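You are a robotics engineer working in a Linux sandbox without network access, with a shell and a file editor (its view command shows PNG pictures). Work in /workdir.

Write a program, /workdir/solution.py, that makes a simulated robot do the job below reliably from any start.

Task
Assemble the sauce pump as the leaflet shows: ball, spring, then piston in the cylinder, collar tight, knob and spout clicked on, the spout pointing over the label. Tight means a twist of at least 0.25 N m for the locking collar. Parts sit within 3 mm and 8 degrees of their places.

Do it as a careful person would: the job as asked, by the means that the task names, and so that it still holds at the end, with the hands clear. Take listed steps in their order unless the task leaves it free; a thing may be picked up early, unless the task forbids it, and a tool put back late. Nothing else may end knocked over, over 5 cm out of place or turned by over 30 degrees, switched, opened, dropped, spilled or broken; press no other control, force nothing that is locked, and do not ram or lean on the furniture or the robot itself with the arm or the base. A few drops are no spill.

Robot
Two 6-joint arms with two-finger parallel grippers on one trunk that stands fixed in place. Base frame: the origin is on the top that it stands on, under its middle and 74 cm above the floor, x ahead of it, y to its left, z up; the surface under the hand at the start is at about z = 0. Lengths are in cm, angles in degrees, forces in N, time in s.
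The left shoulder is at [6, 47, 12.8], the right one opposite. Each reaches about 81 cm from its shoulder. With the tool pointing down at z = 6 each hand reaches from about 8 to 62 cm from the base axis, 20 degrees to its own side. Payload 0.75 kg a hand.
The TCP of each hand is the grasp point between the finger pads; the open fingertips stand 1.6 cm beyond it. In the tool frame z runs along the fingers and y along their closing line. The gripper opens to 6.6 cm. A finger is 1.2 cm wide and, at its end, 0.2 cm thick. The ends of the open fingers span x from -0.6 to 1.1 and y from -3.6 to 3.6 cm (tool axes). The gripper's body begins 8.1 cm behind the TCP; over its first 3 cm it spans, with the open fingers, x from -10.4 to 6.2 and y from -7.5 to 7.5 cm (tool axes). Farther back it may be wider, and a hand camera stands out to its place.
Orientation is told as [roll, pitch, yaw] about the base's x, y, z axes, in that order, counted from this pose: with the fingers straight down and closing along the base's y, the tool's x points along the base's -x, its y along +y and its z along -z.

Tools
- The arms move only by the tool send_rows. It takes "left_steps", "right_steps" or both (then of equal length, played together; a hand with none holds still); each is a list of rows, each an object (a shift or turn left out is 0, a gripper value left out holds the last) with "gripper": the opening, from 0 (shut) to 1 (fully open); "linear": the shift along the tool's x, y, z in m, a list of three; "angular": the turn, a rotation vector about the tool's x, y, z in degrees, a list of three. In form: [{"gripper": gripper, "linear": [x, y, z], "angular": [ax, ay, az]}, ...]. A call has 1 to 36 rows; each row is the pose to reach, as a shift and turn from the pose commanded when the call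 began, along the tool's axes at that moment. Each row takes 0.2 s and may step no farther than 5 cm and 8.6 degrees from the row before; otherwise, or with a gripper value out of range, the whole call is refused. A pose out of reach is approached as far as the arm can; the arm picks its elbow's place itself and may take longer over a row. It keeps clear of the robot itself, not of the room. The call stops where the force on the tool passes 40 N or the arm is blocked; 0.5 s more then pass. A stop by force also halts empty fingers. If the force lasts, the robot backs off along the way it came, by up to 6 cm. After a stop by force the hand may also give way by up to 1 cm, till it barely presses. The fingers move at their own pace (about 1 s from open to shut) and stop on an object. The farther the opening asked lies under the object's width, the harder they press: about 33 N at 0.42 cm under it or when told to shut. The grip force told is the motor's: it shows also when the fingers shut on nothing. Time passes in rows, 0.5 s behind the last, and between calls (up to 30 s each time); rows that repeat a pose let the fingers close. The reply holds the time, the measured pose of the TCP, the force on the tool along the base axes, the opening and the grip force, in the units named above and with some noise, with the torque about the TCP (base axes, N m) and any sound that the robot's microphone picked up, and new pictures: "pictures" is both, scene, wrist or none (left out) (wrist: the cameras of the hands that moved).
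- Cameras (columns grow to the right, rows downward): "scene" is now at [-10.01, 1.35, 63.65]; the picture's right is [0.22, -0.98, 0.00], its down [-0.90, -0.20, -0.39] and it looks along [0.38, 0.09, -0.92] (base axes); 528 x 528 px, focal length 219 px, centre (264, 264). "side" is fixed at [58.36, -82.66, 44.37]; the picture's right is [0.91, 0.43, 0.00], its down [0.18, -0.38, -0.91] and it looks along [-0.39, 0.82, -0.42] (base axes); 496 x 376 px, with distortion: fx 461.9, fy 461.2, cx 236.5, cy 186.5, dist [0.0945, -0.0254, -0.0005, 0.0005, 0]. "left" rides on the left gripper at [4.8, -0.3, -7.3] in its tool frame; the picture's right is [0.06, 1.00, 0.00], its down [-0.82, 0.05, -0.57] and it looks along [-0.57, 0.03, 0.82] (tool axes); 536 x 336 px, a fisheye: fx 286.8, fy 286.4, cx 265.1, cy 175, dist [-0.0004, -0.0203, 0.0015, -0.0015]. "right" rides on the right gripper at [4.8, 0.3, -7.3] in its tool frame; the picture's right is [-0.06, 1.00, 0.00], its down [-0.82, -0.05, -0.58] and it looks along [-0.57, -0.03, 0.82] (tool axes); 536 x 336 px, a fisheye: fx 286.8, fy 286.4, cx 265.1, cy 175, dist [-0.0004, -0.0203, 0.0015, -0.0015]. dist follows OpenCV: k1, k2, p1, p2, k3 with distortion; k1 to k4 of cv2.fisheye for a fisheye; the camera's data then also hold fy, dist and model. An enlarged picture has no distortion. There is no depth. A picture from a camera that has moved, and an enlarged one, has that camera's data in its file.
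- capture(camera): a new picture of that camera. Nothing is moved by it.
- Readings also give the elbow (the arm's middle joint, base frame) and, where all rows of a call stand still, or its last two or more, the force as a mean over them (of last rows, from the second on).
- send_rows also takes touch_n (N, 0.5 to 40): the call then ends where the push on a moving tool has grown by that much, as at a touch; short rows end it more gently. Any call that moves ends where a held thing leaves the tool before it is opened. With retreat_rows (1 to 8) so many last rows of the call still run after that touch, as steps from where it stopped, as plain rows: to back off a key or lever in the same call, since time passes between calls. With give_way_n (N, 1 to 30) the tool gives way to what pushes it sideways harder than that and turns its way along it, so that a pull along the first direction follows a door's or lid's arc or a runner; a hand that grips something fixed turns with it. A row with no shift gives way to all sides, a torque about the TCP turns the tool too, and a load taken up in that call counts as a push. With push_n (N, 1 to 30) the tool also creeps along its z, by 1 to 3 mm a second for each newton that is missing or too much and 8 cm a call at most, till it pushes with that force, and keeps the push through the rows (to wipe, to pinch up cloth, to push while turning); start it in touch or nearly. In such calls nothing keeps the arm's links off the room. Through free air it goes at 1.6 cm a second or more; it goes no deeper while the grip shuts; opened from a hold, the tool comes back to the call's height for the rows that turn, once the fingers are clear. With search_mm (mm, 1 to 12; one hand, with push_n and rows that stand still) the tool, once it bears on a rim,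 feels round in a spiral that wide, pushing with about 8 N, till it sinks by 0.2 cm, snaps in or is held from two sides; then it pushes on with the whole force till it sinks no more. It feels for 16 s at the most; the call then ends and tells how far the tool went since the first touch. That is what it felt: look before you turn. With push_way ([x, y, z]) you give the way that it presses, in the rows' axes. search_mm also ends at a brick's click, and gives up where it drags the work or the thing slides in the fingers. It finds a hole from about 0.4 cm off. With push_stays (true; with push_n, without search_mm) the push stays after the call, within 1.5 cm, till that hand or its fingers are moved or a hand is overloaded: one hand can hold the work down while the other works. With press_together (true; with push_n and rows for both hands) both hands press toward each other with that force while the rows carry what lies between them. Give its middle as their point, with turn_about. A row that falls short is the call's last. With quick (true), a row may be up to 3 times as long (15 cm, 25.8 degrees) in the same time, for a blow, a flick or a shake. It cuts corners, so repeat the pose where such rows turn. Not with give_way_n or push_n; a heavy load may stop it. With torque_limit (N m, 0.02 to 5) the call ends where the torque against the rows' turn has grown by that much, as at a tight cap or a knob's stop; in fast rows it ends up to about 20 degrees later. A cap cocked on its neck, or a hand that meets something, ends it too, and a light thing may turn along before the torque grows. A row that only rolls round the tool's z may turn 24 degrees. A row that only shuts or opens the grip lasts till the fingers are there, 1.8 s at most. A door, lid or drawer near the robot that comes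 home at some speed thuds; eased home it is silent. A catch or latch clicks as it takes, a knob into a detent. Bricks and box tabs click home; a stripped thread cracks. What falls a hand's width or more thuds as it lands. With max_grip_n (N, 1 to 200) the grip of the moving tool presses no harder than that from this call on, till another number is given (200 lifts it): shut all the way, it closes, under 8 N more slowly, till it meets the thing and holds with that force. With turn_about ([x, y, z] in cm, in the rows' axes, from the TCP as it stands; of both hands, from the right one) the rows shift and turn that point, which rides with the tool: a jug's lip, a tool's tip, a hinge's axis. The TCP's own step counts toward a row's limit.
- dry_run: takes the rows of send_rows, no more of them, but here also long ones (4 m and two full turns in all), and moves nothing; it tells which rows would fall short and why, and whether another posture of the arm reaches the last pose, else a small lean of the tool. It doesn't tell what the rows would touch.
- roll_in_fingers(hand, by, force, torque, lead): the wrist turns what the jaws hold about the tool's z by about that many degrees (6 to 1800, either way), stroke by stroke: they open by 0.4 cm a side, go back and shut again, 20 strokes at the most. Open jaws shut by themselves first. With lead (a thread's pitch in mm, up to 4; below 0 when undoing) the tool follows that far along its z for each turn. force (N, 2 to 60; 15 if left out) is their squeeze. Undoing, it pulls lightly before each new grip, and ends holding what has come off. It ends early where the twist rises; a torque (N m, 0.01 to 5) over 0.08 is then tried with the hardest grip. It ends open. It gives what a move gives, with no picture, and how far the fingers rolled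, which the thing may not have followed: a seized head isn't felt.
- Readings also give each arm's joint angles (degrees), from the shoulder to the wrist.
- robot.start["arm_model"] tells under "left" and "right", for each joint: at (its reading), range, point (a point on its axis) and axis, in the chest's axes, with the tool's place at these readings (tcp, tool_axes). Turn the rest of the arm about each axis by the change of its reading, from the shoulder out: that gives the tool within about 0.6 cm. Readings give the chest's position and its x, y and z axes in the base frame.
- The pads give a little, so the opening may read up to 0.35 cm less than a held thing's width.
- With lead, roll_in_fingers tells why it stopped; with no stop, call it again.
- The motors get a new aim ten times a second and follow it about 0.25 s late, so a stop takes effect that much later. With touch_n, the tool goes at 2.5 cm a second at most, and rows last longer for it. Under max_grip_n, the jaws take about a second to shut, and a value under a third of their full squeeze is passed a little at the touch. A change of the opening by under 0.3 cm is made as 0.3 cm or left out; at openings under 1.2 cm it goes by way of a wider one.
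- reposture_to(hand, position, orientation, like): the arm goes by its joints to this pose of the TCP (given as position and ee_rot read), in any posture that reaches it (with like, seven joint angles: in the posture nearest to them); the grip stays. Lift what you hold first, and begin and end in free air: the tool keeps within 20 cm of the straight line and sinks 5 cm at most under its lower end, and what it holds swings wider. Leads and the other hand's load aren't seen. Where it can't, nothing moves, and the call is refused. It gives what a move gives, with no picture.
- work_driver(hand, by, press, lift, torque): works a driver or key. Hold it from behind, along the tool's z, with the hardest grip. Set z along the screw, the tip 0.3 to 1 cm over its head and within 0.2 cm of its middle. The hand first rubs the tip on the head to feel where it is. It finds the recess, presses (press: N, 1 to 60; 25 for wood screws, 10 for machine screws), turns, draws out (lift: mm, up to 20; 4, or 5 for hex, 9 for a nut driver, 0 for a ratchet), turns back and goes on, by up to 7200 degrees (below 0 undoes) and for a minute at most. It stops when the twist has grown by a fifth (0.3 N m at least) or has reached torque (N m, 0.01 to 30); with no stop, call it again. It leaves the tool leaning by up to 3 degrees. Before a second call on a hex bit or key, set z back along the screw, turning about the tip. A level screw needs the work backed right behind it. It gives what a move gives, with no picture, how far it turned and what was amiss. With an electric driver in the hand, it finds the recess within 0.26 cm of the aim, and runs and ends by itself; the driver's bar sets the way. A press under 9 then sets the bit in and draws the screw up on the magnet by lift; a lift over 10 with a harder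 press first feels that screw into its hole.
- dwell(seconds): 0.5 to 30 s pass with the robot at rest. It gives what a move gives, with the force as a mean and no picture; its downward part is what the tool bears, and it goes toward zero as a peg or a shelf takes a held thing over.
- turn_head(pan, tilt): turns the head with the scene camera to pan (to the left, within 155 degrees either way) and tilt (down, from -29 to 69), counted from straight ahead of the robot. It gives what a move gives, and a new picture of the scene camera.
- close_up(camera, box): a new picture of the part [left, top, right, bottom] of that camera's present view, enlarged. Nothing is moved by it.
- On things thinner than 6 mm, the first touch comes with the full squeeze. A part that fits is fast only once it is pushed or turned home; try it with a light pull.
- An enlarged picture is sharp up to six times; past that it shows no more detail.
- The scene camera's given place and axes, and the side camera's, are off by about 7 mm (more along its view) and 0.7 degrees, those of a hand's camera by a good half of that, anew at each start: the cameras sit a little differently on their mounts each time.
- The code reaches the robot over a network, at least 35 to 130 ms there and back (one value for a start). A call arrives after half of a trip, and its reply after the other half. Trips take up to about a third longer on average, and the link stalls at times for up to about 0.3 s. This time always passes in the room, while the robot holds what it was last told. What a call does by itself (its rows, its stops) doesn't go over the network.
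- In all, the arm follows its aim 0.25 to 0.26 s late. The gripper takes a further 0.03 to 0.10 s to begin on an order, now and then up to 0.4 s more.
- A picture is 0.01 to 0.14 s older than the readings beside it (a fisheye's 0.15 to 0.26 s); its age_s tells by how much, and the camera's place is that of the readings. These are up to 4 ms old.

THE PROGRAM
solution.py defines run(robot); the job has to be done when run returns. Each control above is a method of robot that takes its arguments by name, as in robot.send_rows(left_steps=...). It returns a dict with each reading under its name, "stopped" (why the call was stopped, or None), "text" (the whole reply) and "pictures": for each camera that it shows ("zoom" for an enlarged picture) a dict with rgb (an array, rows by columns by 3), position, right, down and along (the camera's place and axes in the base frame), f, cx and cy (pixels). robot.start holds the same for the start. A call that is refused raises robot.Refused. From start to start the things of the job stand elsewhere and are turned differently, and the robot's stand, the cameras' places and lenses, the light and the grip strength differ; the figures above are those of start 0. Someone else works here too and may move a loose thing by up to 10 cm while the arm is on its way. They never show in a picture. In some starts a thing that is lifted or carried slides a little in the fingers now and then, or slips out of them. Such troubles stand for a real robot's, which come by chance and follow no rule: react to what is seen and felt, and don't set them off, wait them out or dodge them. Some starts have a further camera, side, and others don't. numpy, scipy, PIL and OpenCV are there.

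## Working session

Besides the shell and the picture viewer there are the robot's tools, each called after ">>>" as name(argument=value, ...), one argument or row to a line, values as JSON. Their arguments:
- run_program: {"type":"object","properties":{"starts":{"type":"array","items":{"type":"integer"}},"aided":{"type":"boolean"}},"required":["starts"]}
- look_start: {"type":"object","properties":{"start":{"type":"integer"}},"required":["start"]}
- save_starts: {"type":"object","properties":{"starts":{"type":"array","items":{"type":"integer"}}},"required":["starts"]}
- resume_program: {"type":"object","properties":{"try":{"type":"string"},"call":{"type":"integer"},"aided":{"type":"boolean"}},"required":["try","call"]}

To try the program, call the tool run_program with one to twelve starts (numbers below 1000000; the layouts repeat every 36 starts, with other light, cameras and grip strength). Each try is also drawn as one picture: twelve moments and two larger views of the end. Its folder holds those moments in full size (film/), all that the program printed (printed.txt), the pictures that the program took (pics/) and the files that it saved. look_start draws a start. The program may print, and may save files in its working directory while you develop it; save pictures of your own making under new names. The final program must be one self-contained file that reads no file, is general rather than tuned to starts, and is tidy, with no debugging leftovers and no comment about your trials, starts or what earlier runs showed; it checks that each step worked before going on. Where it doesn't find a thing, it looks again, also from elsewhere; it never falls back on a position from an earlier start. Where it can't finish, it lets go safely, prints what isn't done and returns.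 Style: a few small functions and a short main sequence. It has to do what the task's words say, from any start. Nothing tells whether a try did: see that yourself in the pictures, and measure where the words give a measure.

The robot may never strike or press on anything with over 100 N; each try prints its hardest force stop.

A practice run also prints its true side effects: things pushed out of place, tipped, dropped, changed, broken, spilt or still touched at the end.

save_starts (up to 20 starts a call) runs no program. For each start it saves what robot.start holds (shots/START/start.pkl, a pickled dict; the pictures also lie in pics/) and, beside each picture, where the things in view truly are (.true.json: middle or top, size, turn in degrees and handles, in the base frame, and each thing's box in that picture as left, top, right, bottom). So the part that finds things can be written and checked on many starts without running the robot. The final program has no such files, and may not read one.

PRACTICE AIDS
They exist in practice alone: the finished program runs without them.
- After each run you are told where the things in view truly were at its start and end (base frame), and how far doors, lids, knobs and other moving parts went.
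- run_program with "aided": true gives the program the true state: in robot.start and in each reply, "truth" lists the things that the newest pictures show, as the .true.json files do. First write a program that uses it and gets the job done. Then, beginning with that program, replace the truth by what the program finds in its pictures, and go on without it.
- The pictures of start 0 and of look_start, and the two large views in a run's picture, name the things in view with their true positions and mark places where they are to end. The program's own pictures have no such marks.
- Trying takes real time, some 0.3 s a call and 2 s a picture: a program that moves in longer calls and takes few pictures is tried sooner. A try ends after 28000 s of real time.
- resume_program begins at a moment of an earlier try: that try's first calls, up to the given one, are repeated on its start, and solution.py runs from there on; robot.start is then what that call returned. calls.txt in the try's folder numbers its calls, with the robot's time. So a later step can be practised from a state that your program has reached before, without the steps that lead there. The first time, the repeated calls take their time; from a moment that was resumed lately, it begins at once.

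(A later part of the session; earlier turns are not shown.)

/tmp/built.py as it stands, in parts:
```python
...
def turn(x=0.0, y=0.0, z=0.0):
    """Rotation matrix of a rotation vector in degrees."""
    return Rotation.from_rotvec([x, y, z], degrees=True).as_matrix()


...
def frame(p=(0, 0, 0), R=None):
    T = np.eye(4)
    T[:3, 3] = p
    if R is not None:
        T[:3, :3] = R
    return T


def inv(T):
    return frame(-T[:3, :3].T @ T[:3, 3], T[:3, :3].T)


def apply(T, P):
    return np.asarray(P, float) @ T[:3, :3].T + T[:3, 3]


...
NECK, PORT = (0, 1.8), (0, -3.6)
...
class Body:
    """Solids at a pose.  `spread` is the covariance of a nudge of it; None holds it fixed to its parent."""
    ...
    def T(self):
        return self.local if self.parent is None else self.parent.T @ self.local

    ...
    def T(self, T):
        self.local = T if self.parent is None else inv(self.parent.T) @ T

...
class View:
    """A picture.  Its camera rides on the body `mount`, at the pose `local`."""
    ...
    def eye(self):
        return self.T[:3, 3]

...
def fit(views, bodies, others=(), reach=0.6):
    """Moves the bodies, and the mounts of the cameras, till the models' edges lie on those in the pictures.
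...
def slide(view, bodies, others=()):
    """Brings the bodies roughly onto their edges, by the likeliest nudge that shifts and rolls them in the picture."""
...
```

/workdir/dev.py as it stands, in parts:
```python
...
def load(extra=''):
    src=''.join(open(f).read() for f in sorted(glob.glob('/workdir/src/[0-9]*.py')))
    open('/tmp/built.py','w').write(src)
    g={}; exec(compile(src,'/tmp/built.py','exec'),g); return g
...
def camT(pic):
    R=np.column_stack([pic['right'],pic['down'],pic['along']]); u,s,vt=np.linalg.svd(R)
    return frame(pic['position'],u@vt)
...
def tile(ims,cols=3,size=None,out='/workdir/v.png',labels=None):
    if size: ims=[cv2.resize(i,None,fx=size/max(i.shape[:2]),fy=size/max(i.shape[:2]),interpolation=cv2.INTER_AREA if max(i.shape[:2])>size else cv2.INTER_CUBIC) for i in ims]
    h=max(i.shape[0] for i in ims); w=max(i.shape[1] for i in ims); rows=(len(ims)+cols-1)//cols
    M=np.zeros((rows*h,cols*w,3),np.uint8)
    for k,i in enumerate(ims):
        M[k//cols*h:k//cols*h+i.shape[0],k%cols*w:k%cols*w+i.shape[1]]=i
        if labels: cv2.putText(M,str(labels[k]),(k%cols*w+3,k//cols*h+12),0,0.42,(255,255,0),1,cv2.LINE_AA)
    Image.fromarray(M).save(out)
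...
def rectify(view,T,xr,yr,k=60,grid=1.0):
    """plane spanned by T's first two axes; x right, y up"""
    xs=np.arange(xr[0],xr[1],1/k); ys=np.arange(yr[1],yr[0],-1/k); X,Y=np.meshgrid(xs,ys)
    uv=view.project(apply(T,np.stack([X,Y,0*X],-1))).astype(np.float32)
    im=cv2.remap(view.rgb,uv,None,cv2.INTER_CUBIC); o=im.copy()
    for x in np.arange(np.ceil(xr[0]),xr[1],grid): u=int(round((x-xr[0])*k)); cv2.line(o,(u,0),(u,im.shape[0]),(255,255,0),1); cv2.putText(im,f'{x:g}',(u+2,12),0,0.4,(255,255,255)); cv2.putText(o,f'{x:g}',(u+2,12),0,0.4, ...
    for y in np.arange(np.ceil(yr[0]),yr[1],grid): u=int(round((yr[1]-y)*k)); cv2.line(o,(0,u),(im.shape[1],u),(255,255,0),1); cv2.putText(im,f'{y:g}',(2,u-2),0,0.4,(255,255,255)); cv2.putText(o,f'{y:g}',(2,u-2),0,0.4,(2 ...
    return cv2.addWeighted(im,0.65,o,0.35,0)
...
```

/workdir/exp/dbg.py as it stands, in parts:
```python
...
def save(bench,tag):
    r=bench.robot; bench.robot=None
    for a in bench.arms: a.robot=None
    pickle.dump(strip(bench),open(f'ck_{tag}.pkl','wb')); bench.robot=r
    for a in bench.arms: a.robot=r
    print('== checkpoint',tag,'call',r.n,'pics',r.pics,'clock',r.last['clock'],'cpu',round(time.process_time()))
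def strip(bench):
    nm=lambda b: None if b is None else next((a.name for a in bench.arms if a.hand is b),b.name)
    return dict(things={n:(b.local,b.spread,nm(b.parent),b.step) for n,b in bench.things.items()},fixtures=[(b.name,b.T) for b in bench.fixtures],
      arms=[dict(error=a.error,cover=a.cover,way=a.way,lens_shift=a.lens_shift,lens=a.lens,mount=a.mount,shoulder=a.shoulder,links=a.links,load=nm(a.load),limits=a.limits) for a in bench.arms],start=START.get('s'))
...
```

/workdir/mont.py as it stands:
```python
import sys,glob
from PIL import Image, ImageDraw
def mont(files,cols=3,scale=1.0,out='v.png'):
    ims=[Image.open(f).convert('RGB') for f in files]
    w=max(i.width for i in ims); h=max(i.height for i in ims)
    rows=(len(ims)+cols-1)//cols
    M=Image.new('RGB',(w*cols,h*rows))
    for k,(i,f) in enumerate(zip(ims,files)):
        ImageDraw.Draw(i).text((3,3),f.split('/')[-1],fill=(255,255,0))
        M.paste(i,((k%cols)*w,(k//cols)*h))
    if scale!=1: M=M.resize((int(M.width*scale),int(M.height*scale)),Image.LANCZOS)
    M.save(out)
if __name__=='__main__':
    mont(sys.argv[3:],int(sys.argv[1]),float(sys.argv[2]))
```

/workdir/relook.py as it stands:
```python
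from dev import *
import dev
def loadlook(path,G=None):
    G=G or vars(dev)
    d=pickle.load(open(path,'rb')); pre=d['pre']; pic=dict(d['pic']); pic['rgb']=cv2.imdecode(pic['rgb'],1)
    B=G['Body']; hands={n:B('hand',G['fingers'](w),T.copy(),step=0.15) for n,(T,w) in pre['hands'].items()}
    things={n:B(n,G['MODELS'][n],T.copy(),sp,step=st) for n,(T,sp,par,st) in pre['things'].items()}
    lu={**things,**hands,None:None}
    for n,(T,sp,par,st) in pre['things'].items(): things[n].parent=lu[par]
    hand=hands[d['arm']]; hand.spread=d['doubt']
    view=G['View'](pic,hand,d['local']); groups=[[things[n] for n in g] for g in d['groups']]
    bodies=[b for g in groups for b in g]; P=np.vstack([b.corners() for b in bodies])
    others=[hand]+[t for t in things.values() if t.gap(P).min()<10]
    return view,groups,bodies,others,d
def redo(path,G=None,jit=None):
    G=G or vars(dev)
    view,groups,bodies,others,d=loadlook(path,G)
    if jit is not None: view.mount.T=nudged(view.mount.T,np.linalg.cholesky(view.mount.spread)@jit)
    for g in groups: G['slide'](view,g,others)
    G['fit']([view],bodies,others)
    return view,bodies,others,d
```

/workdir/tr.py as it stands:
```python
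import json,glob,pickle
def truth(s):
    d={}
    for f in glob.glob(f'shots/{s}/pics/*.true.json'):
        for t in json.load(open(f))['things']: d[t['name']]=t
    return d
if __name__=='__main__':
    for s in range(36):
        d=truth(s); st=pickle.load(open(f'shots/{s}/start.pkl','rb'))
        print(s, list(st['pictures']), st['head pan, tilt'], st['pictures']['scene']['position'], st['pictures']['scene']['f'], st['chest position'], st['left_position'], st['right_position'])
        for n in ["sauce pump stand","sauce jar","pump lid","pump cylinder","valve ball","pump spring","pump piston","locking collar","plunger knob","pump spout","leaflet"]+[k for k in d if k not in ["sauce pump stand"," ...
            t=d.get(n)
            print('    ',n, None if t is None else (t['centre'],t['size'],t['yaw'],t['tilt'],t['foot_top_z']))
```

>>> run_program(
  starts=[0,1,2,3,4,5,6,7,8,9,10,11],
  aided=true,
)

```text
start 0: the program ran to its end; ended at 28 s after 18 calls; force stops 0; side effects: none; picture: runs/029_start0/film.png
truly, at the start (base frame, cm): sauce pump stand middle [37.2, -12.0, 4.3], turned -108.0 degrees; sauce jar middle [13.8, 3.4, 4.3], turned -94.0 degrees; pump lid middle [25.9, 42.4, 1.6], turned 153.0 degrees; pump cylinder middle [17.7, -24.4, 5.4], turned 126.0 degrees; valve ball middle [28.5, -28.0, 2.8], turned -90.0 degrees; pump spring middle [24.4, -12.4, 2.4], turned 117.0 degrees; pump piston middle [6.7, -25.3, 3.9], turned -130.0 degrees; locking collar middle [47.6, 21.6, 1.4], turned -48.0 degrees; plunger knob middle [35.1, 3.9, 1.4], turned -126.0 degrees; pump spout middle [39.0, -28.3, 0.9], turned 104.0 degrees; leaflet middle [59.9, -23.9, 13.3], turned -92.0 degrees
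truly, at the end (base frame, cm): sauce pump stand middle [37.2, -12.0, 4.3], turned -108.0 degrees; sauce jar middle [13.8, 3.4, 4.3], turned -94.0 degrees; pump lid middle [25.9, 42.4, 1.6], turned 153.0 degrees; pump cylinder middle [17.7, -24.4, 5.4], turned 126.0 degrees; valve ball middle [28.5, -28.0, 2.8], turned -90.0 degrees; pump spring middle [24.4, -12.4, 2.4], turned 117.0 degrees; pump piston middle [6.7, -25.3, 3.9], turned -130.0 degrees; locking collar middle [47.6, 21.6, 1.4], turned -48.0 degrees; plunger knob middle [35.1, 3.9, 1.4], turned -126.0 degrees; pump spout middle [39.0, -28.3, 0.9], turned 104.0 degrees; tined rotor middle [31.0, 85.5, 6.1], turned -90.0 degrees

start 1: the program ran to its end; ended at 26 s after 17 calls; force stops 0; side effects: none; picture: runs/029_start1/film.png
truly, at the start (base frame, cm): sauce pump stand middle [28.9, -4.5, 4.3], turned -5.0 degrees; sauce jar middle [14.0, 6.9, 4.3], turned -174.0 degrees; pump lid middle [8.8, 25.3, 1.6], turned 26.0 degrees; pump cylinder middle [15.7, -18.3, 5.4], turned -136.0 degrees; valve ball middle [23.5, -28.0, 2.8], turned -90.0 degrees; pump spring middle [10.9, -10.2, 2.4], turned -13.0 degrees; pump piston middle [33.1, -28.2, 3.9], turned -160.0 degrees; locking collar middle [26.5, 47.0, 1.4], turned 162.0 degrees; plunger knob middle [25.5, 33.8, 1.4], turned 25.0 degrees; pump spout middle [11.7, -27.5, 0.9], turned -134.0 degrees; leaflet middle [47.8, -20.3, 13.3], turned -94.0 degrees
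truly, at the end (base frame, cm): sauce pump stand middle [28.9, -4.5, 4.3], turned -5.0 degrees; sauce jar middle [14.0, 6.9, 4.3], turned -174.0 degrees; pump lid middle [8.8, 25.3, 1.6], turned 26.0 degrees; pump cylinder middle [15.7, -18.3, 5.4], turned -136.0 degrees; valve ball middle [23.5, -28.0, 2.8], turned -90.0 degrees; pump spring middle [10.9, -10.2, 2.4], turned -13.0 degrees; pump piston middle [33.1, -28.2, 3.9], turned -160.0 degrees; locking collar middle [26.5, 47.0, 1.4], turned 162.0 degrees; plunger knob middle [25.5, 33.8, 1.4], turned 25.0 degrees; pump spout middle [11.7, -27.5, 0.9], turned -134.0 degrees; tined rotor middle [26.0, 85.5, 6.1], turned -90.0 degrees

start 2: the program ran to its end; ended at 26 s after 17 calls; force stops 0; side effects: none; picture: runs/029_start2/film.png
truly, at the start (base frame, cm): sauce pump stand middle [18.7, -4.7, 4.3], turned -101.0 degrees; sauce jar middle [44.4, 0.7, 4.3], turned -142.0 degrees; pump lid middle [33.6, 20.2, 1.6], turned -153.0 degrees; pump cylinder middle [20.0, -17.0, 5.4], turned -163.0 degrees; valve ball middle [28.5, -28.0, 2.8], turned -90.0 degrees; pump spring middle [19.8, -41.9, 2.4], turned -157.0 degrees; pump piston middle [39.3, -18.2, 3.9], turned 140.0 degrees; locking collar middle [15.9, 8.3, 1.4], turned 117.0 degrees; plunger knob middle [33.3, 43.6, 1.4], turned 7.0 degrees; pump spout middle [35.2, -37.1, 0.9], turned -15.0 degrees; leaflet middle [53.8, -34.0, 13.3], turned -93.0 degrees
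truly, at the end (base frame, cm): sauce pump stand middle [18.7, -4.7, 4.3], turned -101.0 degrees; sauce jar middle [44.4, 0.7, 4.3], turned -142.0 degrees; pump lid middle [33.6, 20.2, 1.6], turned -153.0 degrees; pump cylinder middle [20.0, -17.0, 5.4], turned -163.0 degrees; valve ball middle [28.5, -28.0, 2.8], turned -90.0 degrees; pump spring middle [19.8, -41.9, 2.4], turned -157.0 degrees; pump piston middle [39.3, -18.2, 3.9], turned 140.0 degrees; locking collar middle [15.9, 8.3, 1.4], turned 117.0 degrees; plunger knob middle [33.3, 43.6, 1.4], turned 7.0 degrees; pump spout middle [35.2, -37.1, 0.9], turned -15.0 degrees; tined rotor middle [31.0, 85.5, 6.1], turned -90.0 degrees; leaflet middle [53.8, -34.0, 13.3], turned -93.0 degrees

start 3: the program ran to its end; ended at 27 s after 18 calls; force stops 0; side effects: none; picture: runs/029_start3/film.png
truly, at the start (base frame, cm): sauce pump stand middle [27.3, -7.3, 4.3], turned -79.0 degrees; sauce jar middle [27.7, 9.1, 4.3], turned 20.0 degrees; pump lid middle [25.7, 29.2, 1.6], turned -3.0 degrees; pump cylinder middle [43.9, -5.5, 5.4], turned -112.0 degrees; valve ball middle [28.5, -28.0, 2.8], turned -90.0 degrees; pump spring middle [42.0, -26.2, 2.4], turned -15.0 degrees; pump piston middle [43.2, -11.3, 3.9], turned 168.0 degrees; locking collar middle [50.1, 7.0, 1.4], turned 6.0 degrees; plunger knob middle [25.3, 48.7, 1.4], turned 87.0 degrees; pump spout middle [39.6, -18.5, 0.9], turned -80.0 degrees; leaflet middle [58.3, -30.7, 13.3], turned -90.0 degrees
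truly, at the end (base frame, cm): sauce pump stand middle [27.3, -7.3, 4.3], turned -79.0 degrees; sauce jar middle [27.7, 9.1, 4.3], turned 20.0 degrees; pump lid middle [25.7, 29.2, 1.6], turned -3.0 degrees; pump cylinder middle [43.9, -5.5, 5.4], turned -112.0 degrees; valve ball middle [28.5, -28.0, 2.8], turned -90.0 degrees; pump spring middle [42.0, -26.2, 2.4], turned -15.0 degrees; pump piston middle [43.2, -11.3, 3.9], turned 168.0 degrees; locking collar middle [50.1, 7.0, 1.4], turned 6.0 degrees; plunger knob middle [25.3, 48.7, 1.4], turned 87.0 degrees; pump spout middle [39.6, -18.5, 0.9], turned -80.0 degrees; tined rotor middle [31.0, 85.5, 6.1], turned -90.0 degrees; leaflet middle [58.3, -30.7, 13.3], turned -90.0 degrees

start 4: the program ran to its end; ended at 10 s after 12 calls; force stops 0; side effects: none; picture: runs/029_start4/film.png
truly, at the start (base frame, cm): sauce pump stand middle [11.8, -26.0, 4.3], turned 19.0 degrees; sauce jar middle [19.0, -3.3, 4.3], turned -49.0 degrees; pump lid middle [40.8, -3.2, 1.6], turned 96.0 degrees; pump cylinder middle [42.9, -44.6, 5.4], turned 58.0 degrees; valve ball middle [28.5, -28.0, 2.8], turned -90.0 degrees; pump spring middle [42.2, -35.7, 2.4], turned -138.0 degrees; pump piston middle [36.1, -15.5, 3.9], turned -180.0 degrees; locking collar middle [26.6, 11.6, 1.4], turned -163.0 degrees; plunger knob middle [14.3, 20.0, 1.4], turned -99.0 degrees; pump spout middle [25.4, -53.6, 0.9], turned 65.0 degrees; leaflet middle [60.0, -27.2, 13.3], turned -90.0 degrees
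truly, at the end (base frame, cm): sauce pump stand middle [11.8, -26.0, 4.3], turned 19.0 degrees; sauce jar middle [19.0, -3.3, 4.3], turned -49.0 degrees; pump lid middle [40.8, -3.2, 1.6], turned 96.0 degrees; pump cylinder middle [42.9, -44.6, 5.4], turned 58.0 degrees; valve ball middle [28.5, -28.0, 2.8], turned -90.0 degrees; pump spring middle [42.2, -35.7, 2.4], turned -138.0 degrees; pump piston middle [36.1, -15.5, 3.9], turned -180.0 degrees; locking collar middle [26.6, 11.6, 1.4], turned -163.0 degrees; plunger knob middle [14.3, 20.0, 1.4], turned -99.0 degrees; pump spout middle [25.4, -53.6, 0.9], turned 65.0 degrees; tined rotor middle [31.0, 85.5, 6.1], turned -90.0 degrees

start 5: the program ran to its end; ended at 27 s after 17 calls; force stops 0; side effects: none; picture: runs/029_start5/film.png
truly, at the start (base frame, cm): sauce pump stand middle [22.0, 4.6, 4.3], turned -167.0 degrees; sauce jar middle [16.7, -21.2, 4.3], turned 157.0 degrees; pump lid middle [27.3, 24.3, 1.6], turned 114.0 degrees; pump cylinder middle [40.1, -22.4, 5.4], turned 5.0 degrees; valve ball middle [28.5, -28.0, 2.8], turned -90.0 degrees; pump spring middle [12.2, -35.4, 2.4], turned -23.0 degrees; pump piston middle [28.3, -7.3, 3.9], turned -35.0 degrees; locking collar middle [6.5, 32.1, 1.4], turned 85.0 degrees; plunger knob middle [34.6, 43.2, 1.4], turned 30.0 degrees; pump spout middle [25.8, -34.4, 1.4], turned 113.0 degrees; leaflet middle [54.1, -24.8, 13.3], turned -88.0 degrees
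truly, at the end (base frame, cm): sauce pump stand middle [22.0, 4.6, 4.3], turned -167.0 degrees; sauce jar middle [16.7, -21.2, 4.3], turned 157.0 degrees; pump lid middle [27.3, 24.3, 1.6], turned 114.0 degrees; pump cylinder middle [40.1, -22.4, 5.4], turned 5.0 degrees; valve ball middle [28.5, -28.0, 2.8], turned -90.0 degrees; pump spring middle [12.2, -35.4, 2.4], turned -23.0 degrees; pump piston middle [28.3, -7.3, 3.9], turned -35.0 degrees; locking collar middle [6.5, 32.1, 1.4], turned 85.0 degrees; plunger knob middle [34.6, 43.2, 1.4], turned 30.0 degrees; pump spout middle [25.8, -34.4, 1.4], turned 113.0 degrees; tined rotor middle [31.0, 85.5, 6.1], turned -90.0 degrees; leaflet middle [54.1, -24.8, 13.3], turned -88.0 degrees

start 6: the program ran to its end; ended at 29 s after 18 calls; force stops 0; side effects: none; picture: runs/029_start6/film.png
truly, at the start (base frame, cm): sauce pump stand middle [23.2, 9.7, 4.3], turned -24.0 degrees; sauce jar middle [40.4, 6.9, 4.3], turned 79.0 degrees; pump lid middle [46.9, 33.5, 1.6], turned -100.0 degrees; pump cylinder middle [39.3, -36.8, 5.4], turned -51.0 degrees; valve ball middle [28.5, -18.0, 2.8], turned -90.0 degrees; pump spring middle [7.2, -31.7, 2.4], turned 41.0 degrees; pump piston middle [39.0, -22.6, 3.9], turned 95.0 degrees; locking collar middle [19.8, 32.0, 1.4], turned -36.0 degrees; plunger knob middle [32.2, 29.8, 1.4], turned -16.0 degrees; pump spout middle [35.2, -27.8, 0.9], turned -144.0 degrees; leaflet middle [55.7, -25.4, 13.3], turned -95.0 degrees
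truly, at the end (base frame, cm): sauce pump stand middle [23.2, 9.7, 4.3], turned -24.0 degrees; sauce jar middle [40.4, 6.9, 4.3], turned 79.0 degrees; pump lid middle [46.9, 33.5, 1.6], turned -100.0 degrees; pump cylinder middle [39.3, -36.8, 5.4], turned -51.0 degrees; valve ball middle [28.5, -18.0, 2.8], turned -90.0 degrees; pump spring middle [7.2, -31.7, 2.4], turned 41.0 degrees; pump piston middle [39.0, -22.6, 3.9], turned 95.0 degrees; locking collar middle [19.8, 32.0, 1.4], turned -36.0 degrees; plunger knob middle [32.2, 29.8, 1.4], turned -16.0 degrees; pump spout middle [35.2, -27.8, 0.9], turned -144.0 degrees

start 7: the program ran to its end; ended at 23 s after 16 calls; force stops 0; side effects: none; picture: runs/029_start7/film.png
truly, at the start (base frame, cm): sauce pump stand middle [20.3, -3.0, 4.3], turned 60.0 degrees; sauce jar middle [43.8, 1.8, 4.3], turned -148.0 degrees; pump lid middle [26.3, 29.4, 1.6], turned -68.0 degrees; pump cylinder middle [14.6, -20.0, 5.4], turned 53.0 degrees; valve ball middle [28.5, -28.0, 2.8], turned -90.0 degrees; pump spring middle [38.3, -16.6, 2.4], turned -155.0 degrees; pump piston middle [41.8, -21.2, 3.9], turned 18.0 degrees; locking collar middle [24.3, 11.0, 1.4], turned -166.0 degrees; plunger knob middle [34.3, 17.0, 1.4], turned -161.0 degrees; pump spout middle [20.5, -31.6, 0.9], turned -20.0 degrees; leaflet middle [58.8, -31.1, 13.3], turned -89.0 degrees
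truly, at the end (base frame, cm): sauce pump stand middle [20.3, -3.0, 4.3], turned 60.0 degrees; sauce jar middle [43.8, 1.8, 4.3], turned -148.0 degrees; pump lid middle [26.3, 29.4, 1.6], turned -68.0 degrees; pump cylinder middle [14.6, -20.0, 5.4], turned 53.0 degrees; valve ball middle [28.5, -28.0, 2.8], turned -90.0 degrees; pump spring middle [38.3, -16.6, 2.4], turned -155.0 degrees; pump piston middle [41.8, -21.2, 3.9], turned 18.0 degrees; locking collar middle [24.3, 11.0, 1.4], turned -166.0 degrees; plunger knob middle [34.3, 17.0, 1.4], turned -161.0 degrees; pump spout middle [20.5, -31.6, 0.9], turned -20.0 degrees; tined rotor middle [31.0, 85.5, 6.1], turned -90.0 degrees; leaflet middle [58.8, -31.1, 13.3], turned -89.0 degrees

start 8: the program ran to its end; ended at 25 s after 17 calls; force stops 0; side effects: none; picture: runs/029_start8/film.png
truly, at the start (base frame, cm): sauce pump stand middle [18.6, -9.7, 4.3], turned -7.0 degrees; sauce jar middle [29.8, 7.0, 4.3], turned -101.0 degrees; pump lid middle [16.7, 25.2, 1.6], turned -111.0 degrees; pump cylinder middle [49.9, -0.3, 5.4], turned 135.0 degrees; valve ball middle [28.5, -28.0, 2.8], turned -90.0 degrees; pump spring middle [35.0, -42.6, 2.4], turned -121.0 degrees; pump piston middle [45.6, -14.0, 3.9], turned -130.0 degrees; locking collar middle [53.1, 21.5, 1.4], turned -87.0 degrees; plunger knob middle [29.1, 19.4, 1.4], turned -171.0 degrees; pump spout middle [24.5, -43.0, 4.3], turned 178.0 degrees; leaflet middle [51.5, -40.7, 13.3], turned -88.0 degrees
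truly, at the end (base frame, cm): sauce pump stand middle [18.6, -9.7, 4.3], turned -7.0 degrees; sauce jar middle [29.8, 7.0, 4.3], turned -101.0 degrees; pump lid middle [16.7, 25.2, 1.6], turned -111.0 degrees; pump cylinder middle [49.9, -0.3, 5.4], turned 135.0 degrees; valve ball middle [28.5, -28.0, 2.8], turned -90.0 degrees; pump spring middle [35.0, -42.6, 2.4], turned -121.0 degrees; pump piston middle [45.6, -14.0, 3.9], turned -130.0 degrees; locking collar middle [53.1, 21.5, 1.4], turned -87.0 degrees; plunger knob middle [29.1, 19.4, 1.4], turned -171.0 degrees; pump spout middle [24.5, -43.0, 4.3], turned 178.0 degrees; leaflet middle [51.5, -40.7, 13.3], turned -88.0 degrees; tined rotor middle [31.0, 85.5, 6.1], turned -90.0 degrees

start 9: the program ran to its end; ended at 31 s after 19 calls; force stops 0; side effects: none; picture: runs/029_start9/film.png
truly, at the start (base frame, cm): sauce pump stand middle [21.9, -1.1, 4.3], turned 162.0 degrees; sauce jar middle [24.3, 15.5, 4.3], turned -95.0 degrees; pump lid middle [22.9, 34.5, 1.6], turned -7.0 degrees; pump cylinder middle [12.3, -14.3, 5.4], turned 12.0 degrees; valve ball middle [23.5, -23.0, 2.8], turned -90.0 degrees; pump spring middle [19.3, -21.8, 2.4], turned 142.0 degrees; pump piston middle [35.2, -12.8, 3.9], turned -126.0 degrees; locking collar middle [5.0, 18.2, 1.4], turned -94.0 degrees; plunger knob middle [42.1, 38.9, 1.4], turned -118.0 degrees; pump spout middle [33.5, -21.6, 0.9], turned 131.0 degrees; leaflet middle [52.7, -22.0, 13.3], turned -82.0 degrees
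truly, at the end (base frame, cm): sauce pump stand middle [21.9, -1.1, 4.3], turned 162.0 degrees; sauce jar middle [24.3, 15.5, 4.3], turned -95.0 degrees; pump lid middle [22.9, 34.5, 1.6], turned -7.0 degrees; pump cylinder middle [12.3, -14.3, 5.4], turned 12.0 degrees; valve ball middle [23.5, -23.0, 2.8], turned -90.0 degrees; pump spring middle [19.3, -21.8, 2.4], turned 142.0 degrees; pump piston middle [35.2, -12.8, 3.9], turned -126.0 degrees; locking collar middle [5.0, 18.2, 1.4], turned -94.0 degrees; plunger knob middle [42.1, 38.9, 1.4], turned -118.0 degrees; pump spout middle [33.5, -21.6, 0.9], turned 131.0 degrees; tined rotor middle [26.0, 90.5, 6.1], turned -90.0 degrees

start 10: the program ran to its end; ended at 26 s after 17 calls; force stops 0; side effects: none; picture: runs/029_start10/film.png
truly, at the start (base frame, cm): sauce pump stand middle [17.2, -20.2, 4.3], turned -132.0 degrees; sauce jar middle [12.3, 15.8, 4.3], turned -21.0 degrees; pump lid middle [28.5, 36.2, 1.6], turned -81.0 degrees; pump cylinder middle [37.6, -34.7, 5.4], turned 41.0 degrees; valve ball middle [28.5, -18.0, 2.8], turned -90.0 degrees; pump spring middle [21.9, -7.4, 2.4], turned -56.0 degrees; pump piston middle [34.7, -12.5, 3.9], turned -106.0 degrees; locking collar middle [28.3, 24.7, 1.4], turned -63.0 degrees; plunger knob middle [52.6, 31.3, 1.4], turned 77.0 degrees; pump spout middle [35.5, -7.1, 0.9], turned -100.0 degrees; leaflet middle [58.3, -18.5, 13.3], turned -94.0 degrees
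truly, at the end (base frame, cm): sauce pump stand middle [17.2, -20.2, 4.3], turned -132.0 degrees; sauce jar middle [12.3, 15.8, 4.3], turned -21.0 degrees; pump lid middle [28.5, 36.2, 1.6], turned -81.0 degrees; pump cylinder middle [37.6, -34.7, 5.4], turned 41.0 degrees; valve ball middle [28.5, -18.0, 2.8], turned -90.0 degrees; pump spring middle [21.9, -7.4, 2.4], turned -56.0 degrees; pump piston middle [34.7, -12.5, 3.9], turned -106.0 degrees; locking collar middle [28.3, 24.7, 1.4], turned -63.0 degrees; plunger knob middle [52.6, 31.3, 1.4], turned 77.0 degrees; pump spout middle [35.5, -7.1, 0.9], turned -100.0 degrees; tined rotor middle [31.0, 95.5, 6.1], turned -90.0 degrees

start 11: the program ran to its end; ended at 25 s after 17 calls; force stops 0; side effects: none; picture: runs/029_start11/film.png
truly, at the start (base frame, cm): sauce pump stand middle [29.5, -6.6, 4.3], turned -88.0 degrees; sauce jar middle [22.5, 10.2, 4.3], turned 50.0 degrees; pump lid middle [10.7, 29.7, 1.6], turned 134.0 degrees; pump cylinder middle [41.7, -16.1, 5.4], turned 21.0 degrees; valve ball middle [28.5, -28.0, 2.8], turned -90.0 degrees; pump spring middle [18.6, -35.5, 2.4], turned -9.0 degrees; pump piston middle [11.5, -12.3, 3.9], turned -60.0 degrees; locking collar middle [35.3, 41.8, 1.4], turned 71.0 degrees; plunger knob middle [43.3, 18.6, 1.4], turned 146.0 degrees; pump spout middle [35.5, -29.7, 0.9], turned -113.0 degrees; leaflet middle [57.7, -27.3, 13.3], turned -92.0 degrees
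truly, at the end (base frame, cm): sauce pump stand middle [29.5, -6.6, 4.3], turned -88.0 degrees; sauce jar middle [22.5, 10.2, 4.3], turned 50.0 degrees; pump lid middle [10.7, 29.7, 1.6], turned 134.0 degrees; pump cylinder middle [41.7, -16.1, 5.4], turned 21.0 degrees; valve ball middle [28.5, -28.0, 2.8], turned -90.0 degrees; pump spring middle [18.6, -35.5, 2.4], turned -9.0 degrees; pump piston middle [11.5, -12.3, 3.9], turned -60.0 degrees; locking collar middle [35.3, 41.8, 1.4], turned 71.0 degrees; plunger knob middle [43.3, 18.6, 1.4], turned 146.0 degrees; pump spout middle [35.5, -29.7, 0.9], turned -113.0 degrees; tined rotor middle [31.0, 85.5, 6.1], turned -90.0 degrees
```

```bash
cd /workdir && cat > mos.py <<'EOF'
from dev import *
def mosaic(path):
    d=pickle.load(open(path,'rb')); T=[dict(t,rgb=cv2.imdecode(t['rgb'],1)) for t in d['tiles']]
    return dict(T[0],rgb=np.vstack([np.hstack([t['rgb'] for t in T[k:k+4]]) for k in (0,4)])),d
if __name__=='__main__':
    p,d=mosaic(sys.argv[1]); print(p['rgb'].shape,[(t['f'],t['cx'],t['cy']) for t in d['tiles']],d['scene']['f'])
    Image.fromarray(p['rgb']).save('v.png')
EOF
python3 mos.py runs/029_start5/d.pkl
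```

```text
(1056, 2112, 3) [(905.9, 1056.0, 528.0), (905.9, 528.0, 528.0), (905.9, 0.0, 528.0), (905.9, -528.0, 528.0), (905.9, 1056.0, 0.0), (905.9, 528.0, 0.0), (905.9, 0.0, 0.0), (905.9, -528.0, 0.0)] 226.5
```

View /workdir/v.png

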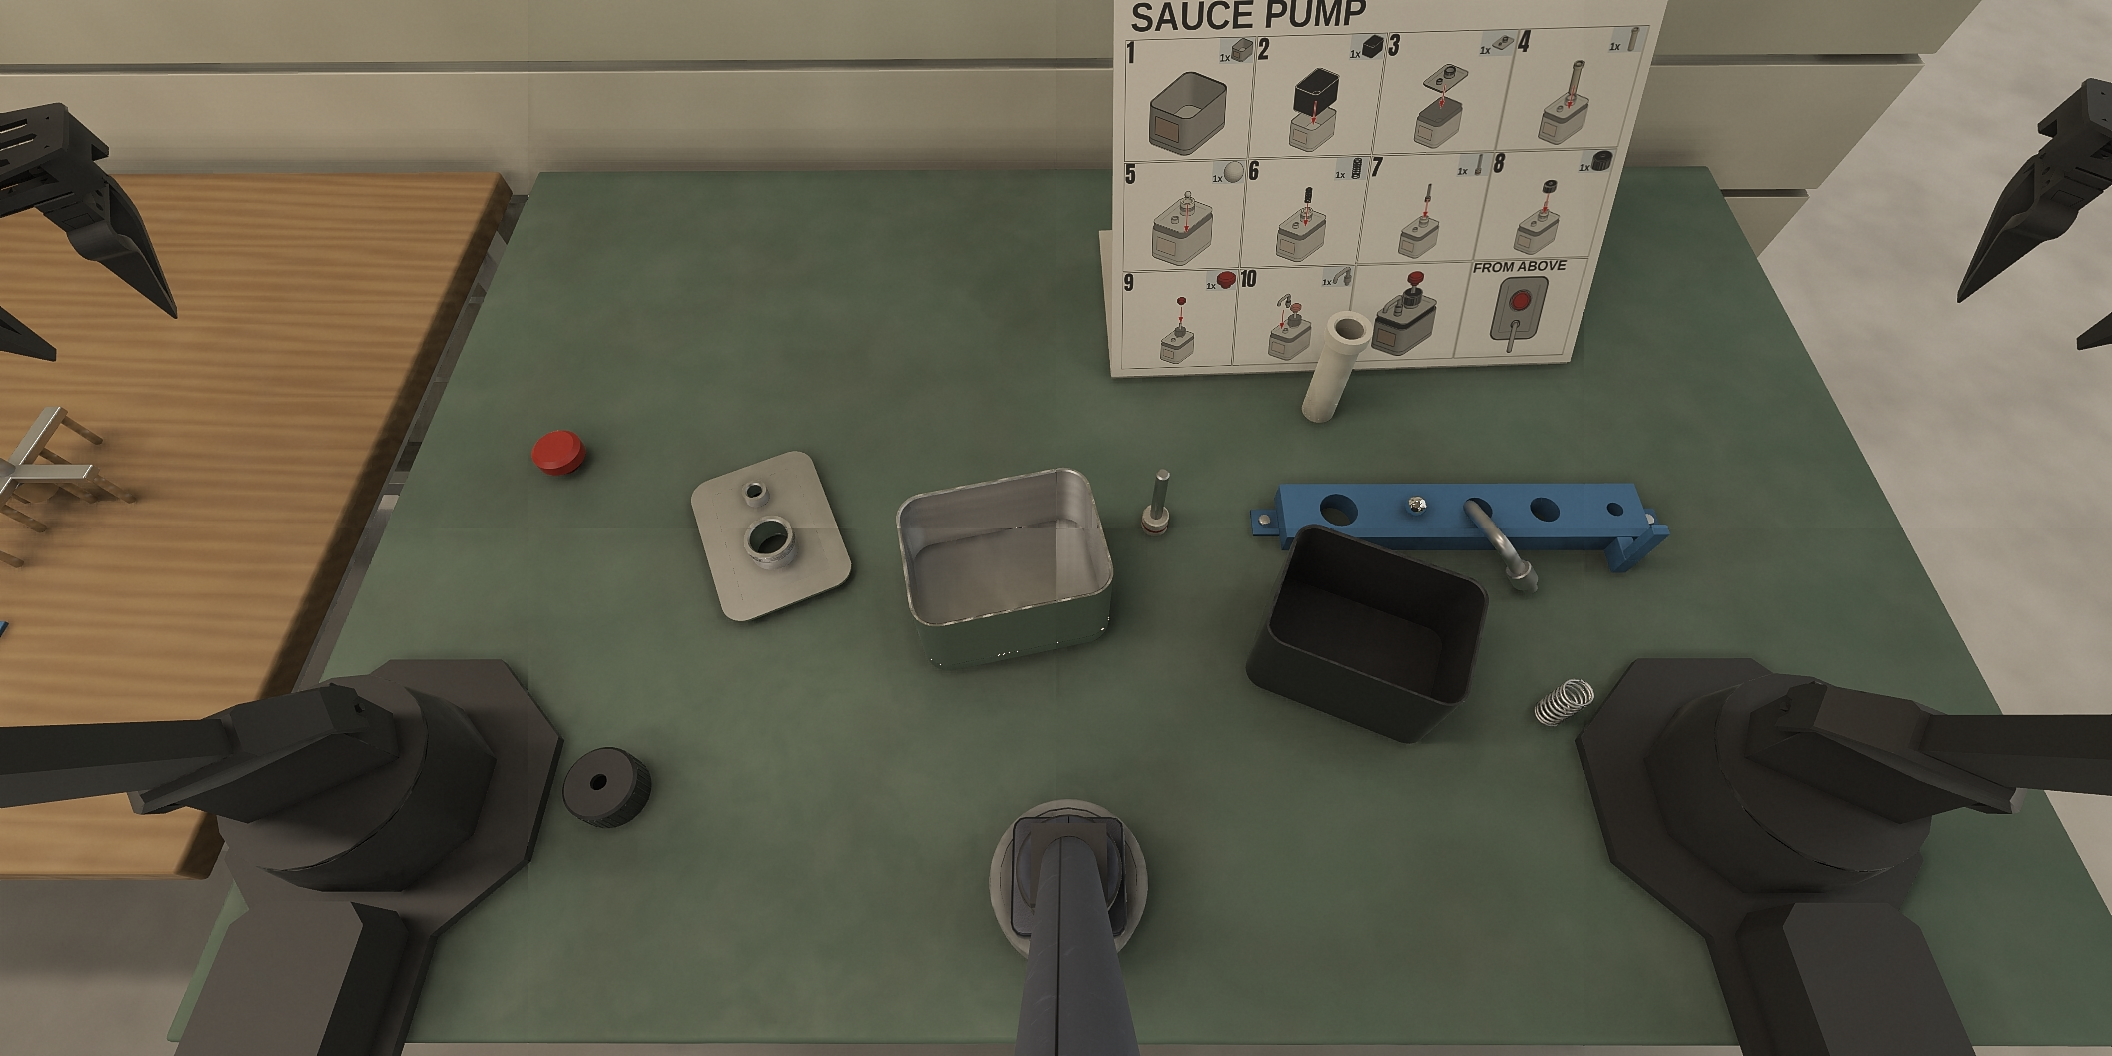

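```bash
cd /workdir && ls runs | tail -32 | tr '\n' ' '; python3 - <<'EOF'
import re,glob
for f in sorted(glob.glob('runs/*/moves.txt'))[:7]:
    seq=[];out=[]
    for l in open(f):
        m=re.match(r'\s*#(\d+) (\w) (\w+) rows(\d+) miss\[(.*?)\] z(\S+) F\[(.*?)\] tau\[(.*?)\]',l)
        if not m: continue
        if m[3]=='sink': seq.append(f"{float(m[6]):.1f}:{m[7].split(',')[2].strip()}({float(m[5].split()[2]):+.1f})")
        elif seq: out.append(seq); seq=[]
    print(f)
    for s in out: print('   ',' '.join(s))
EOF
```

```text
012_start19 013_start7 014_start13 014_start7 015_start7 016_start7 017_start7 018_start7 019_start13 019_start3 019_start7 020_start7 021_start7 022_start7 023_start7 024_start7 025_start7 026_start7 027_start7 028_start7 029_start0 029_start1 029_start10 029_start11 029_start2 029_start3 029_start4 029_start5 029_start6 029_start7 029_start8 029_start9 runs/020_start7/moves.txt
runs/021_start7/moves.txt
    2.5:3.2(-0.1) 2.3:4.9(+0.0)
    21.2:6.1(-0.0) 21.2:5.4(+0.2) 20.9:5.3(-0.1)
runs/022_start7/moves.txt
runs/023_start7/moves.txt
    14.6:4.6(+0.2) 14.0:3.4(-0.2) 14.0:5.7(+0.2) 13.8:4.9(+0.1)
runs/024_start7/moves.txt
runs/025_start7/moves.txt
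    2.9:2.5(-0.1) 2.7:5.4(+0.0)
    22.0:1.6(+0.0) 22.0:2.6(+0.3) 21.9:4.7(+0.2) 21.6:6.6(-0.0) 21.3:5.7(-0.1)
runs/026_start7/moves.txt
    2.4:-3.4(-0.1) 2.2:6.0(+0.1) 2.0:7.3(+0.0)
    15.4:4.4(+0.1) 15.1:3.6(+0.1) 14.8:4.9(-0.1)
```

```bash
cd /workdir && grep -n "ball" runs/019_start7/printed.txt runs/019_start3/printed.txt | cut -c1-220 | head -20
```

```text
runs/019_start7/printed.txt:45:== ball right tilt 10.000000000649868 -0.17 [ 34.79   9.28 120.78   9.79  45.98 -65.64] 0.23248438999999976
runs/019_start7/printed.txt:46: look21 #161 r ok hand[-0.03  0.06 -0.   -0.03 -0.04  0.02] 0.1s ball:0.63/68[-0.28  0.2   0.  ] t0/0
runs/019_start7/printed.txt:47: look22 #163 r ok hand[-0.08  0.02  0.08  0.02 -0.09 -0.04] 0.1s ball:0.71/68[-0.26  0.27 -0.01] t0/0
runs/019_start7/printed.txt:49: look23 #173 r ok hand[-0.11  0.07  0.08  0.11 -0.01 -0.04] 0.4s cylinder:0.69/186[-0.43 -0.05  0.48] t0/0 lid:0.80/44[-0.39 -0.09  0.65] t0/0 jar:0.00/0[-0.19 -0.07 -0.01] t0/0 stand:0.00/
runs/019_start7/printed.txt:50: look24 #178 r ok hand[-0.1   0.03 -0.11 -0.09 -0.03 -0.02] 0.4s ball:0.75/65[-0.49  0.02  0.54] t0/4 cylinder:0.63/75[-0.46 -0.04  0.56] t0/0 lid:0.67/6[-0.41 -0.08  0.71] t0/0 jar:0.00/0[
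runs/019_start7/printed.txt:53:   truth {'stand': ([20.3, -3.0, 4.3], 60.0, 0), 'ball': ([19.0, -2.3, 4.0], -44.0, 3)}
runs/019_start7/printed.txt:54:== checkpoint ball call 188 pics 27 clock 295.5 cpu 15
runs/019_start3/printed.txt:45:== ball right tilt 0.00011459665254114654 0.0 [ 37.45  12.89 115.4    3.77  54.83  -2.25] 0.34317874999999987
runs/019_start3/printed.txt:46: look21 #153 r ok hand[ 0.04 -0.03  0.28  0.09 -0.12  0.02] 0.1s ball:0.70/68[ 0.22  0.03 -0.02] t0/0
runs/019_start3/printed.txt:47: look22 #155 r ok hand[ 0.04 -0.04 -0.06 -0.01 -0.01  0.01] 0.1s ball:0.75/68[ 0.22  0.04 -0.02] t0/0
runs/019_start3/printed.txt:55:== ball right tilt 0.00011459665254114654 0.0 [ 37.48  13.31 115.58   3.78  54.42  -2.2 ] 0.29794928899999995
runs/019_start3/printed.txt:60: look23 #173 r ok hand[ 0.02  0.01  0.17  0.08 -0.05 -0.01] 0.1s ball:0.69/68[ 0.29  0.1  -0.01] t0/0
runs/019_start3/printed.txt:62: look24 #175 r ok hand[ 0.06 -0.02 -0.04  0.01 -0.01 -0.  ] 0.1s ball:0.73/68[ 0.28  0.09 -0.01] t0/0
runs/019_start3/printed.txt:76:== ball right tilt 0.00011459665254114654 0.0 [ 37.47  13.51 115.69   3.74  54.22  -2.2 ] 0.25617595000000115
runs/019_start3/printed.txt:81: look25 #192 r ok hand[-0.02 -0.04  0.01 -0.06  0.12 -0.02] 0.1s ball:0.70/68[ 0.25  0.08 -0.  ] t0/0
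runs/019_start3/printed.txt:83: look26 #194 r ok hand[ 0.04 -0.03 -0.09 -0.01 -0.    0.01] 0.1s ball:0.73/68[0.23 0.08 0.  ] t0/0
runs/019_start3/printed.txt:103:    for n in ('jar','lid','cylinder','ball','spring','piston'): do(bench,n)
```

```bash
cd /workdir && python3 mont.py 3 0.8 runs/019_start7/look02[12].jpg runs/019_start3/look02[12].jpg runs/019_start7/look02[45].jpg; ls runs/019_start7/*.pkl | head -20
```

```text
runs/019_start7/ck_ball.pkl
runs/019_start7/ck_cal.pkl
runs/019_start7/ck_cylinder.pkl
runs/019_start7/ck_jar.pkl
runs/019_start7/ck_lid.pkl
runs/019_start7/ck_piston.pkl
runs/019_start7/ck_spring.pkl
runs/019_start7/look000.pkl
runs/019_start7/look001.pkl
runs/019_start7/look002.pkl
runs/019_start7/look003.pkl
runs/019_start7/look004.pkl
runs/019_start7/look005.pkl
runs/019_start7/look006.pkl
runs/019_start7/look007.pkl
runs/019_start7/look008.pkl
runs/019_start7/look009.pkl
runs/019_start7/look010.pkl
runs/019_start7/look011.pkl
runs/019_start7/look012.pkl
```

View /workdir/v.png

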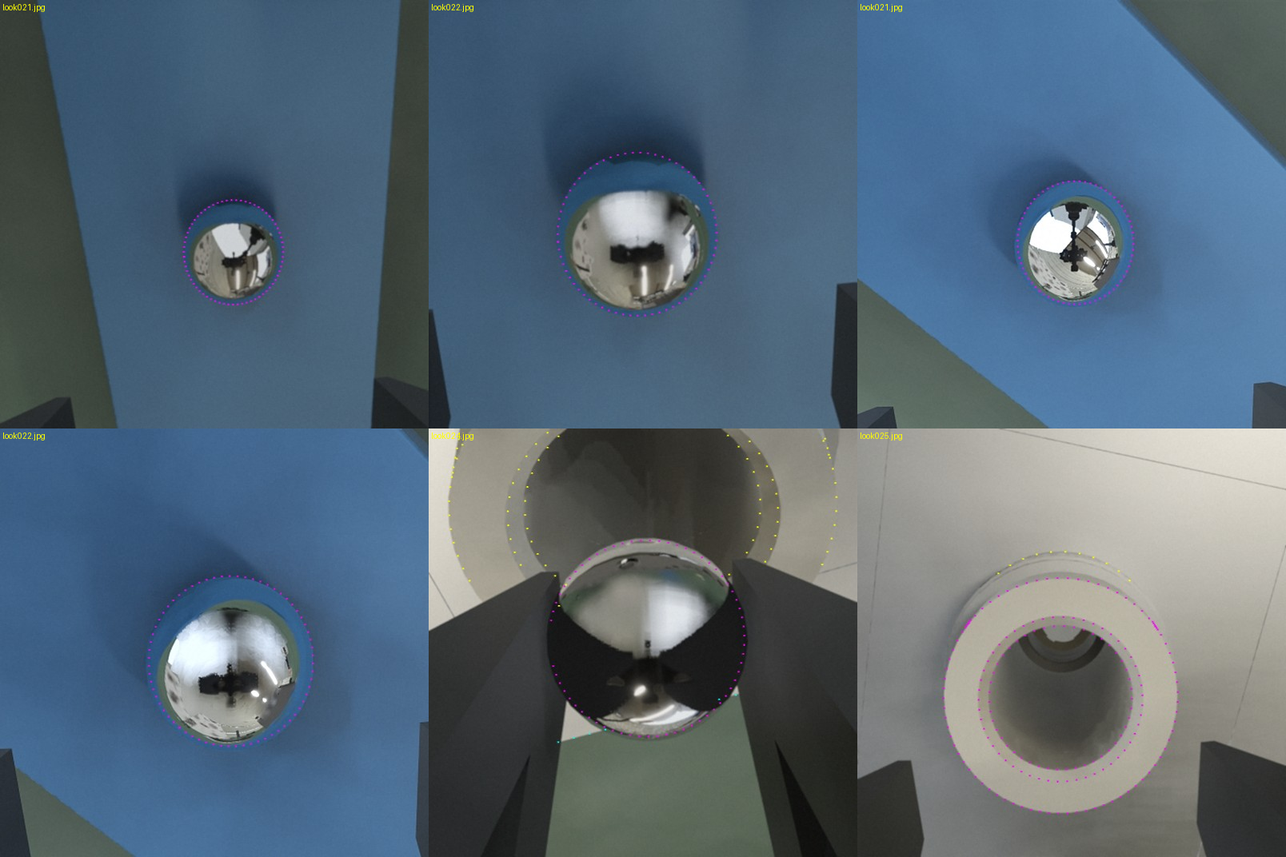

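```bash
cd /workdir && cat > t1.py <<'EOF'
from relook import *
view,groups,bodies,others,d=loadlook('runs/027_start7/look000.pkl')
lid=bodies[1]; sp=bodies[0]
slide(view,bodies[1:],others+[sp]); fit([view],bodies[1:],others+[sp]); print([b.match for b in bodies])
T=lid.T@frame((*PORT,0))@frame(R=np.array([[1,0,0],[0,0,-1],[0,1,0.]]))
T=lid.T@frame((*PORT,0))@frame(R=turn(z=2))@frame(R=np.array([[1,0,0],[0,0,-1],[0,1,0.]]))
a=rectify(view,T,(-8,2),(0,8),70)
print(apply(inv(lid.T@frame((*PORT,0))),view.eye))
from mos import mosaic
p,d=mosaic('runs/029_start5/d.pkl'); v=View(p,Body('h',[],camT(p)),np.eye(4)); t=d['truth']['leaflet']; print(t)
L=frame(np.array(t['centre'])*[1,1,0],turn(z=t['yaw']))
def ray(u,w): return v.T[:3,:3]@[(u-p['cx'])/p['f'],(w-p['cy'])/p['f'],1]
for u,w in ((1111,377),(1571,362),(1099,232)):
    r=ray(u,w); print(apply(inv(L),v.eye+r*(0.3-v.eye[2])/r[2]))
for u,w,x in ((1115,0,-21),(1666,0,21)):
    e=apply(inv(L),v.eye); r=L[:3,:3].T@ray(u,w); print(e+r*(x-e[0])/r[0])
tile([a],1)
from tr import truth
print({tuple(truth(s)['leaflet']['size']) for s in range(36)})
EOF
python3 t1.py
```

```text
[0.0, 0.757606282042377, 0.0, 0.7784169617990828]
[  0.81 -10.8   11.25]
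{'name': 'leaflet', 'centre': [54.1, -24.8, 13.3], 'size': [42.0, 19.3, 26.5], 'yaw': -88.0, 'tilt': 0, 'foot_top_z': [0.0, 26.5]}
[-20.19  -9.78   0.3 ]
[21.87 -9.5   0.3 ]
[-20.19   8.82   0.3 ]
[-21.    -2.27  29.92]
[21.    4.26 25.33]
{(42.0, 19.3, 26.5)}
```

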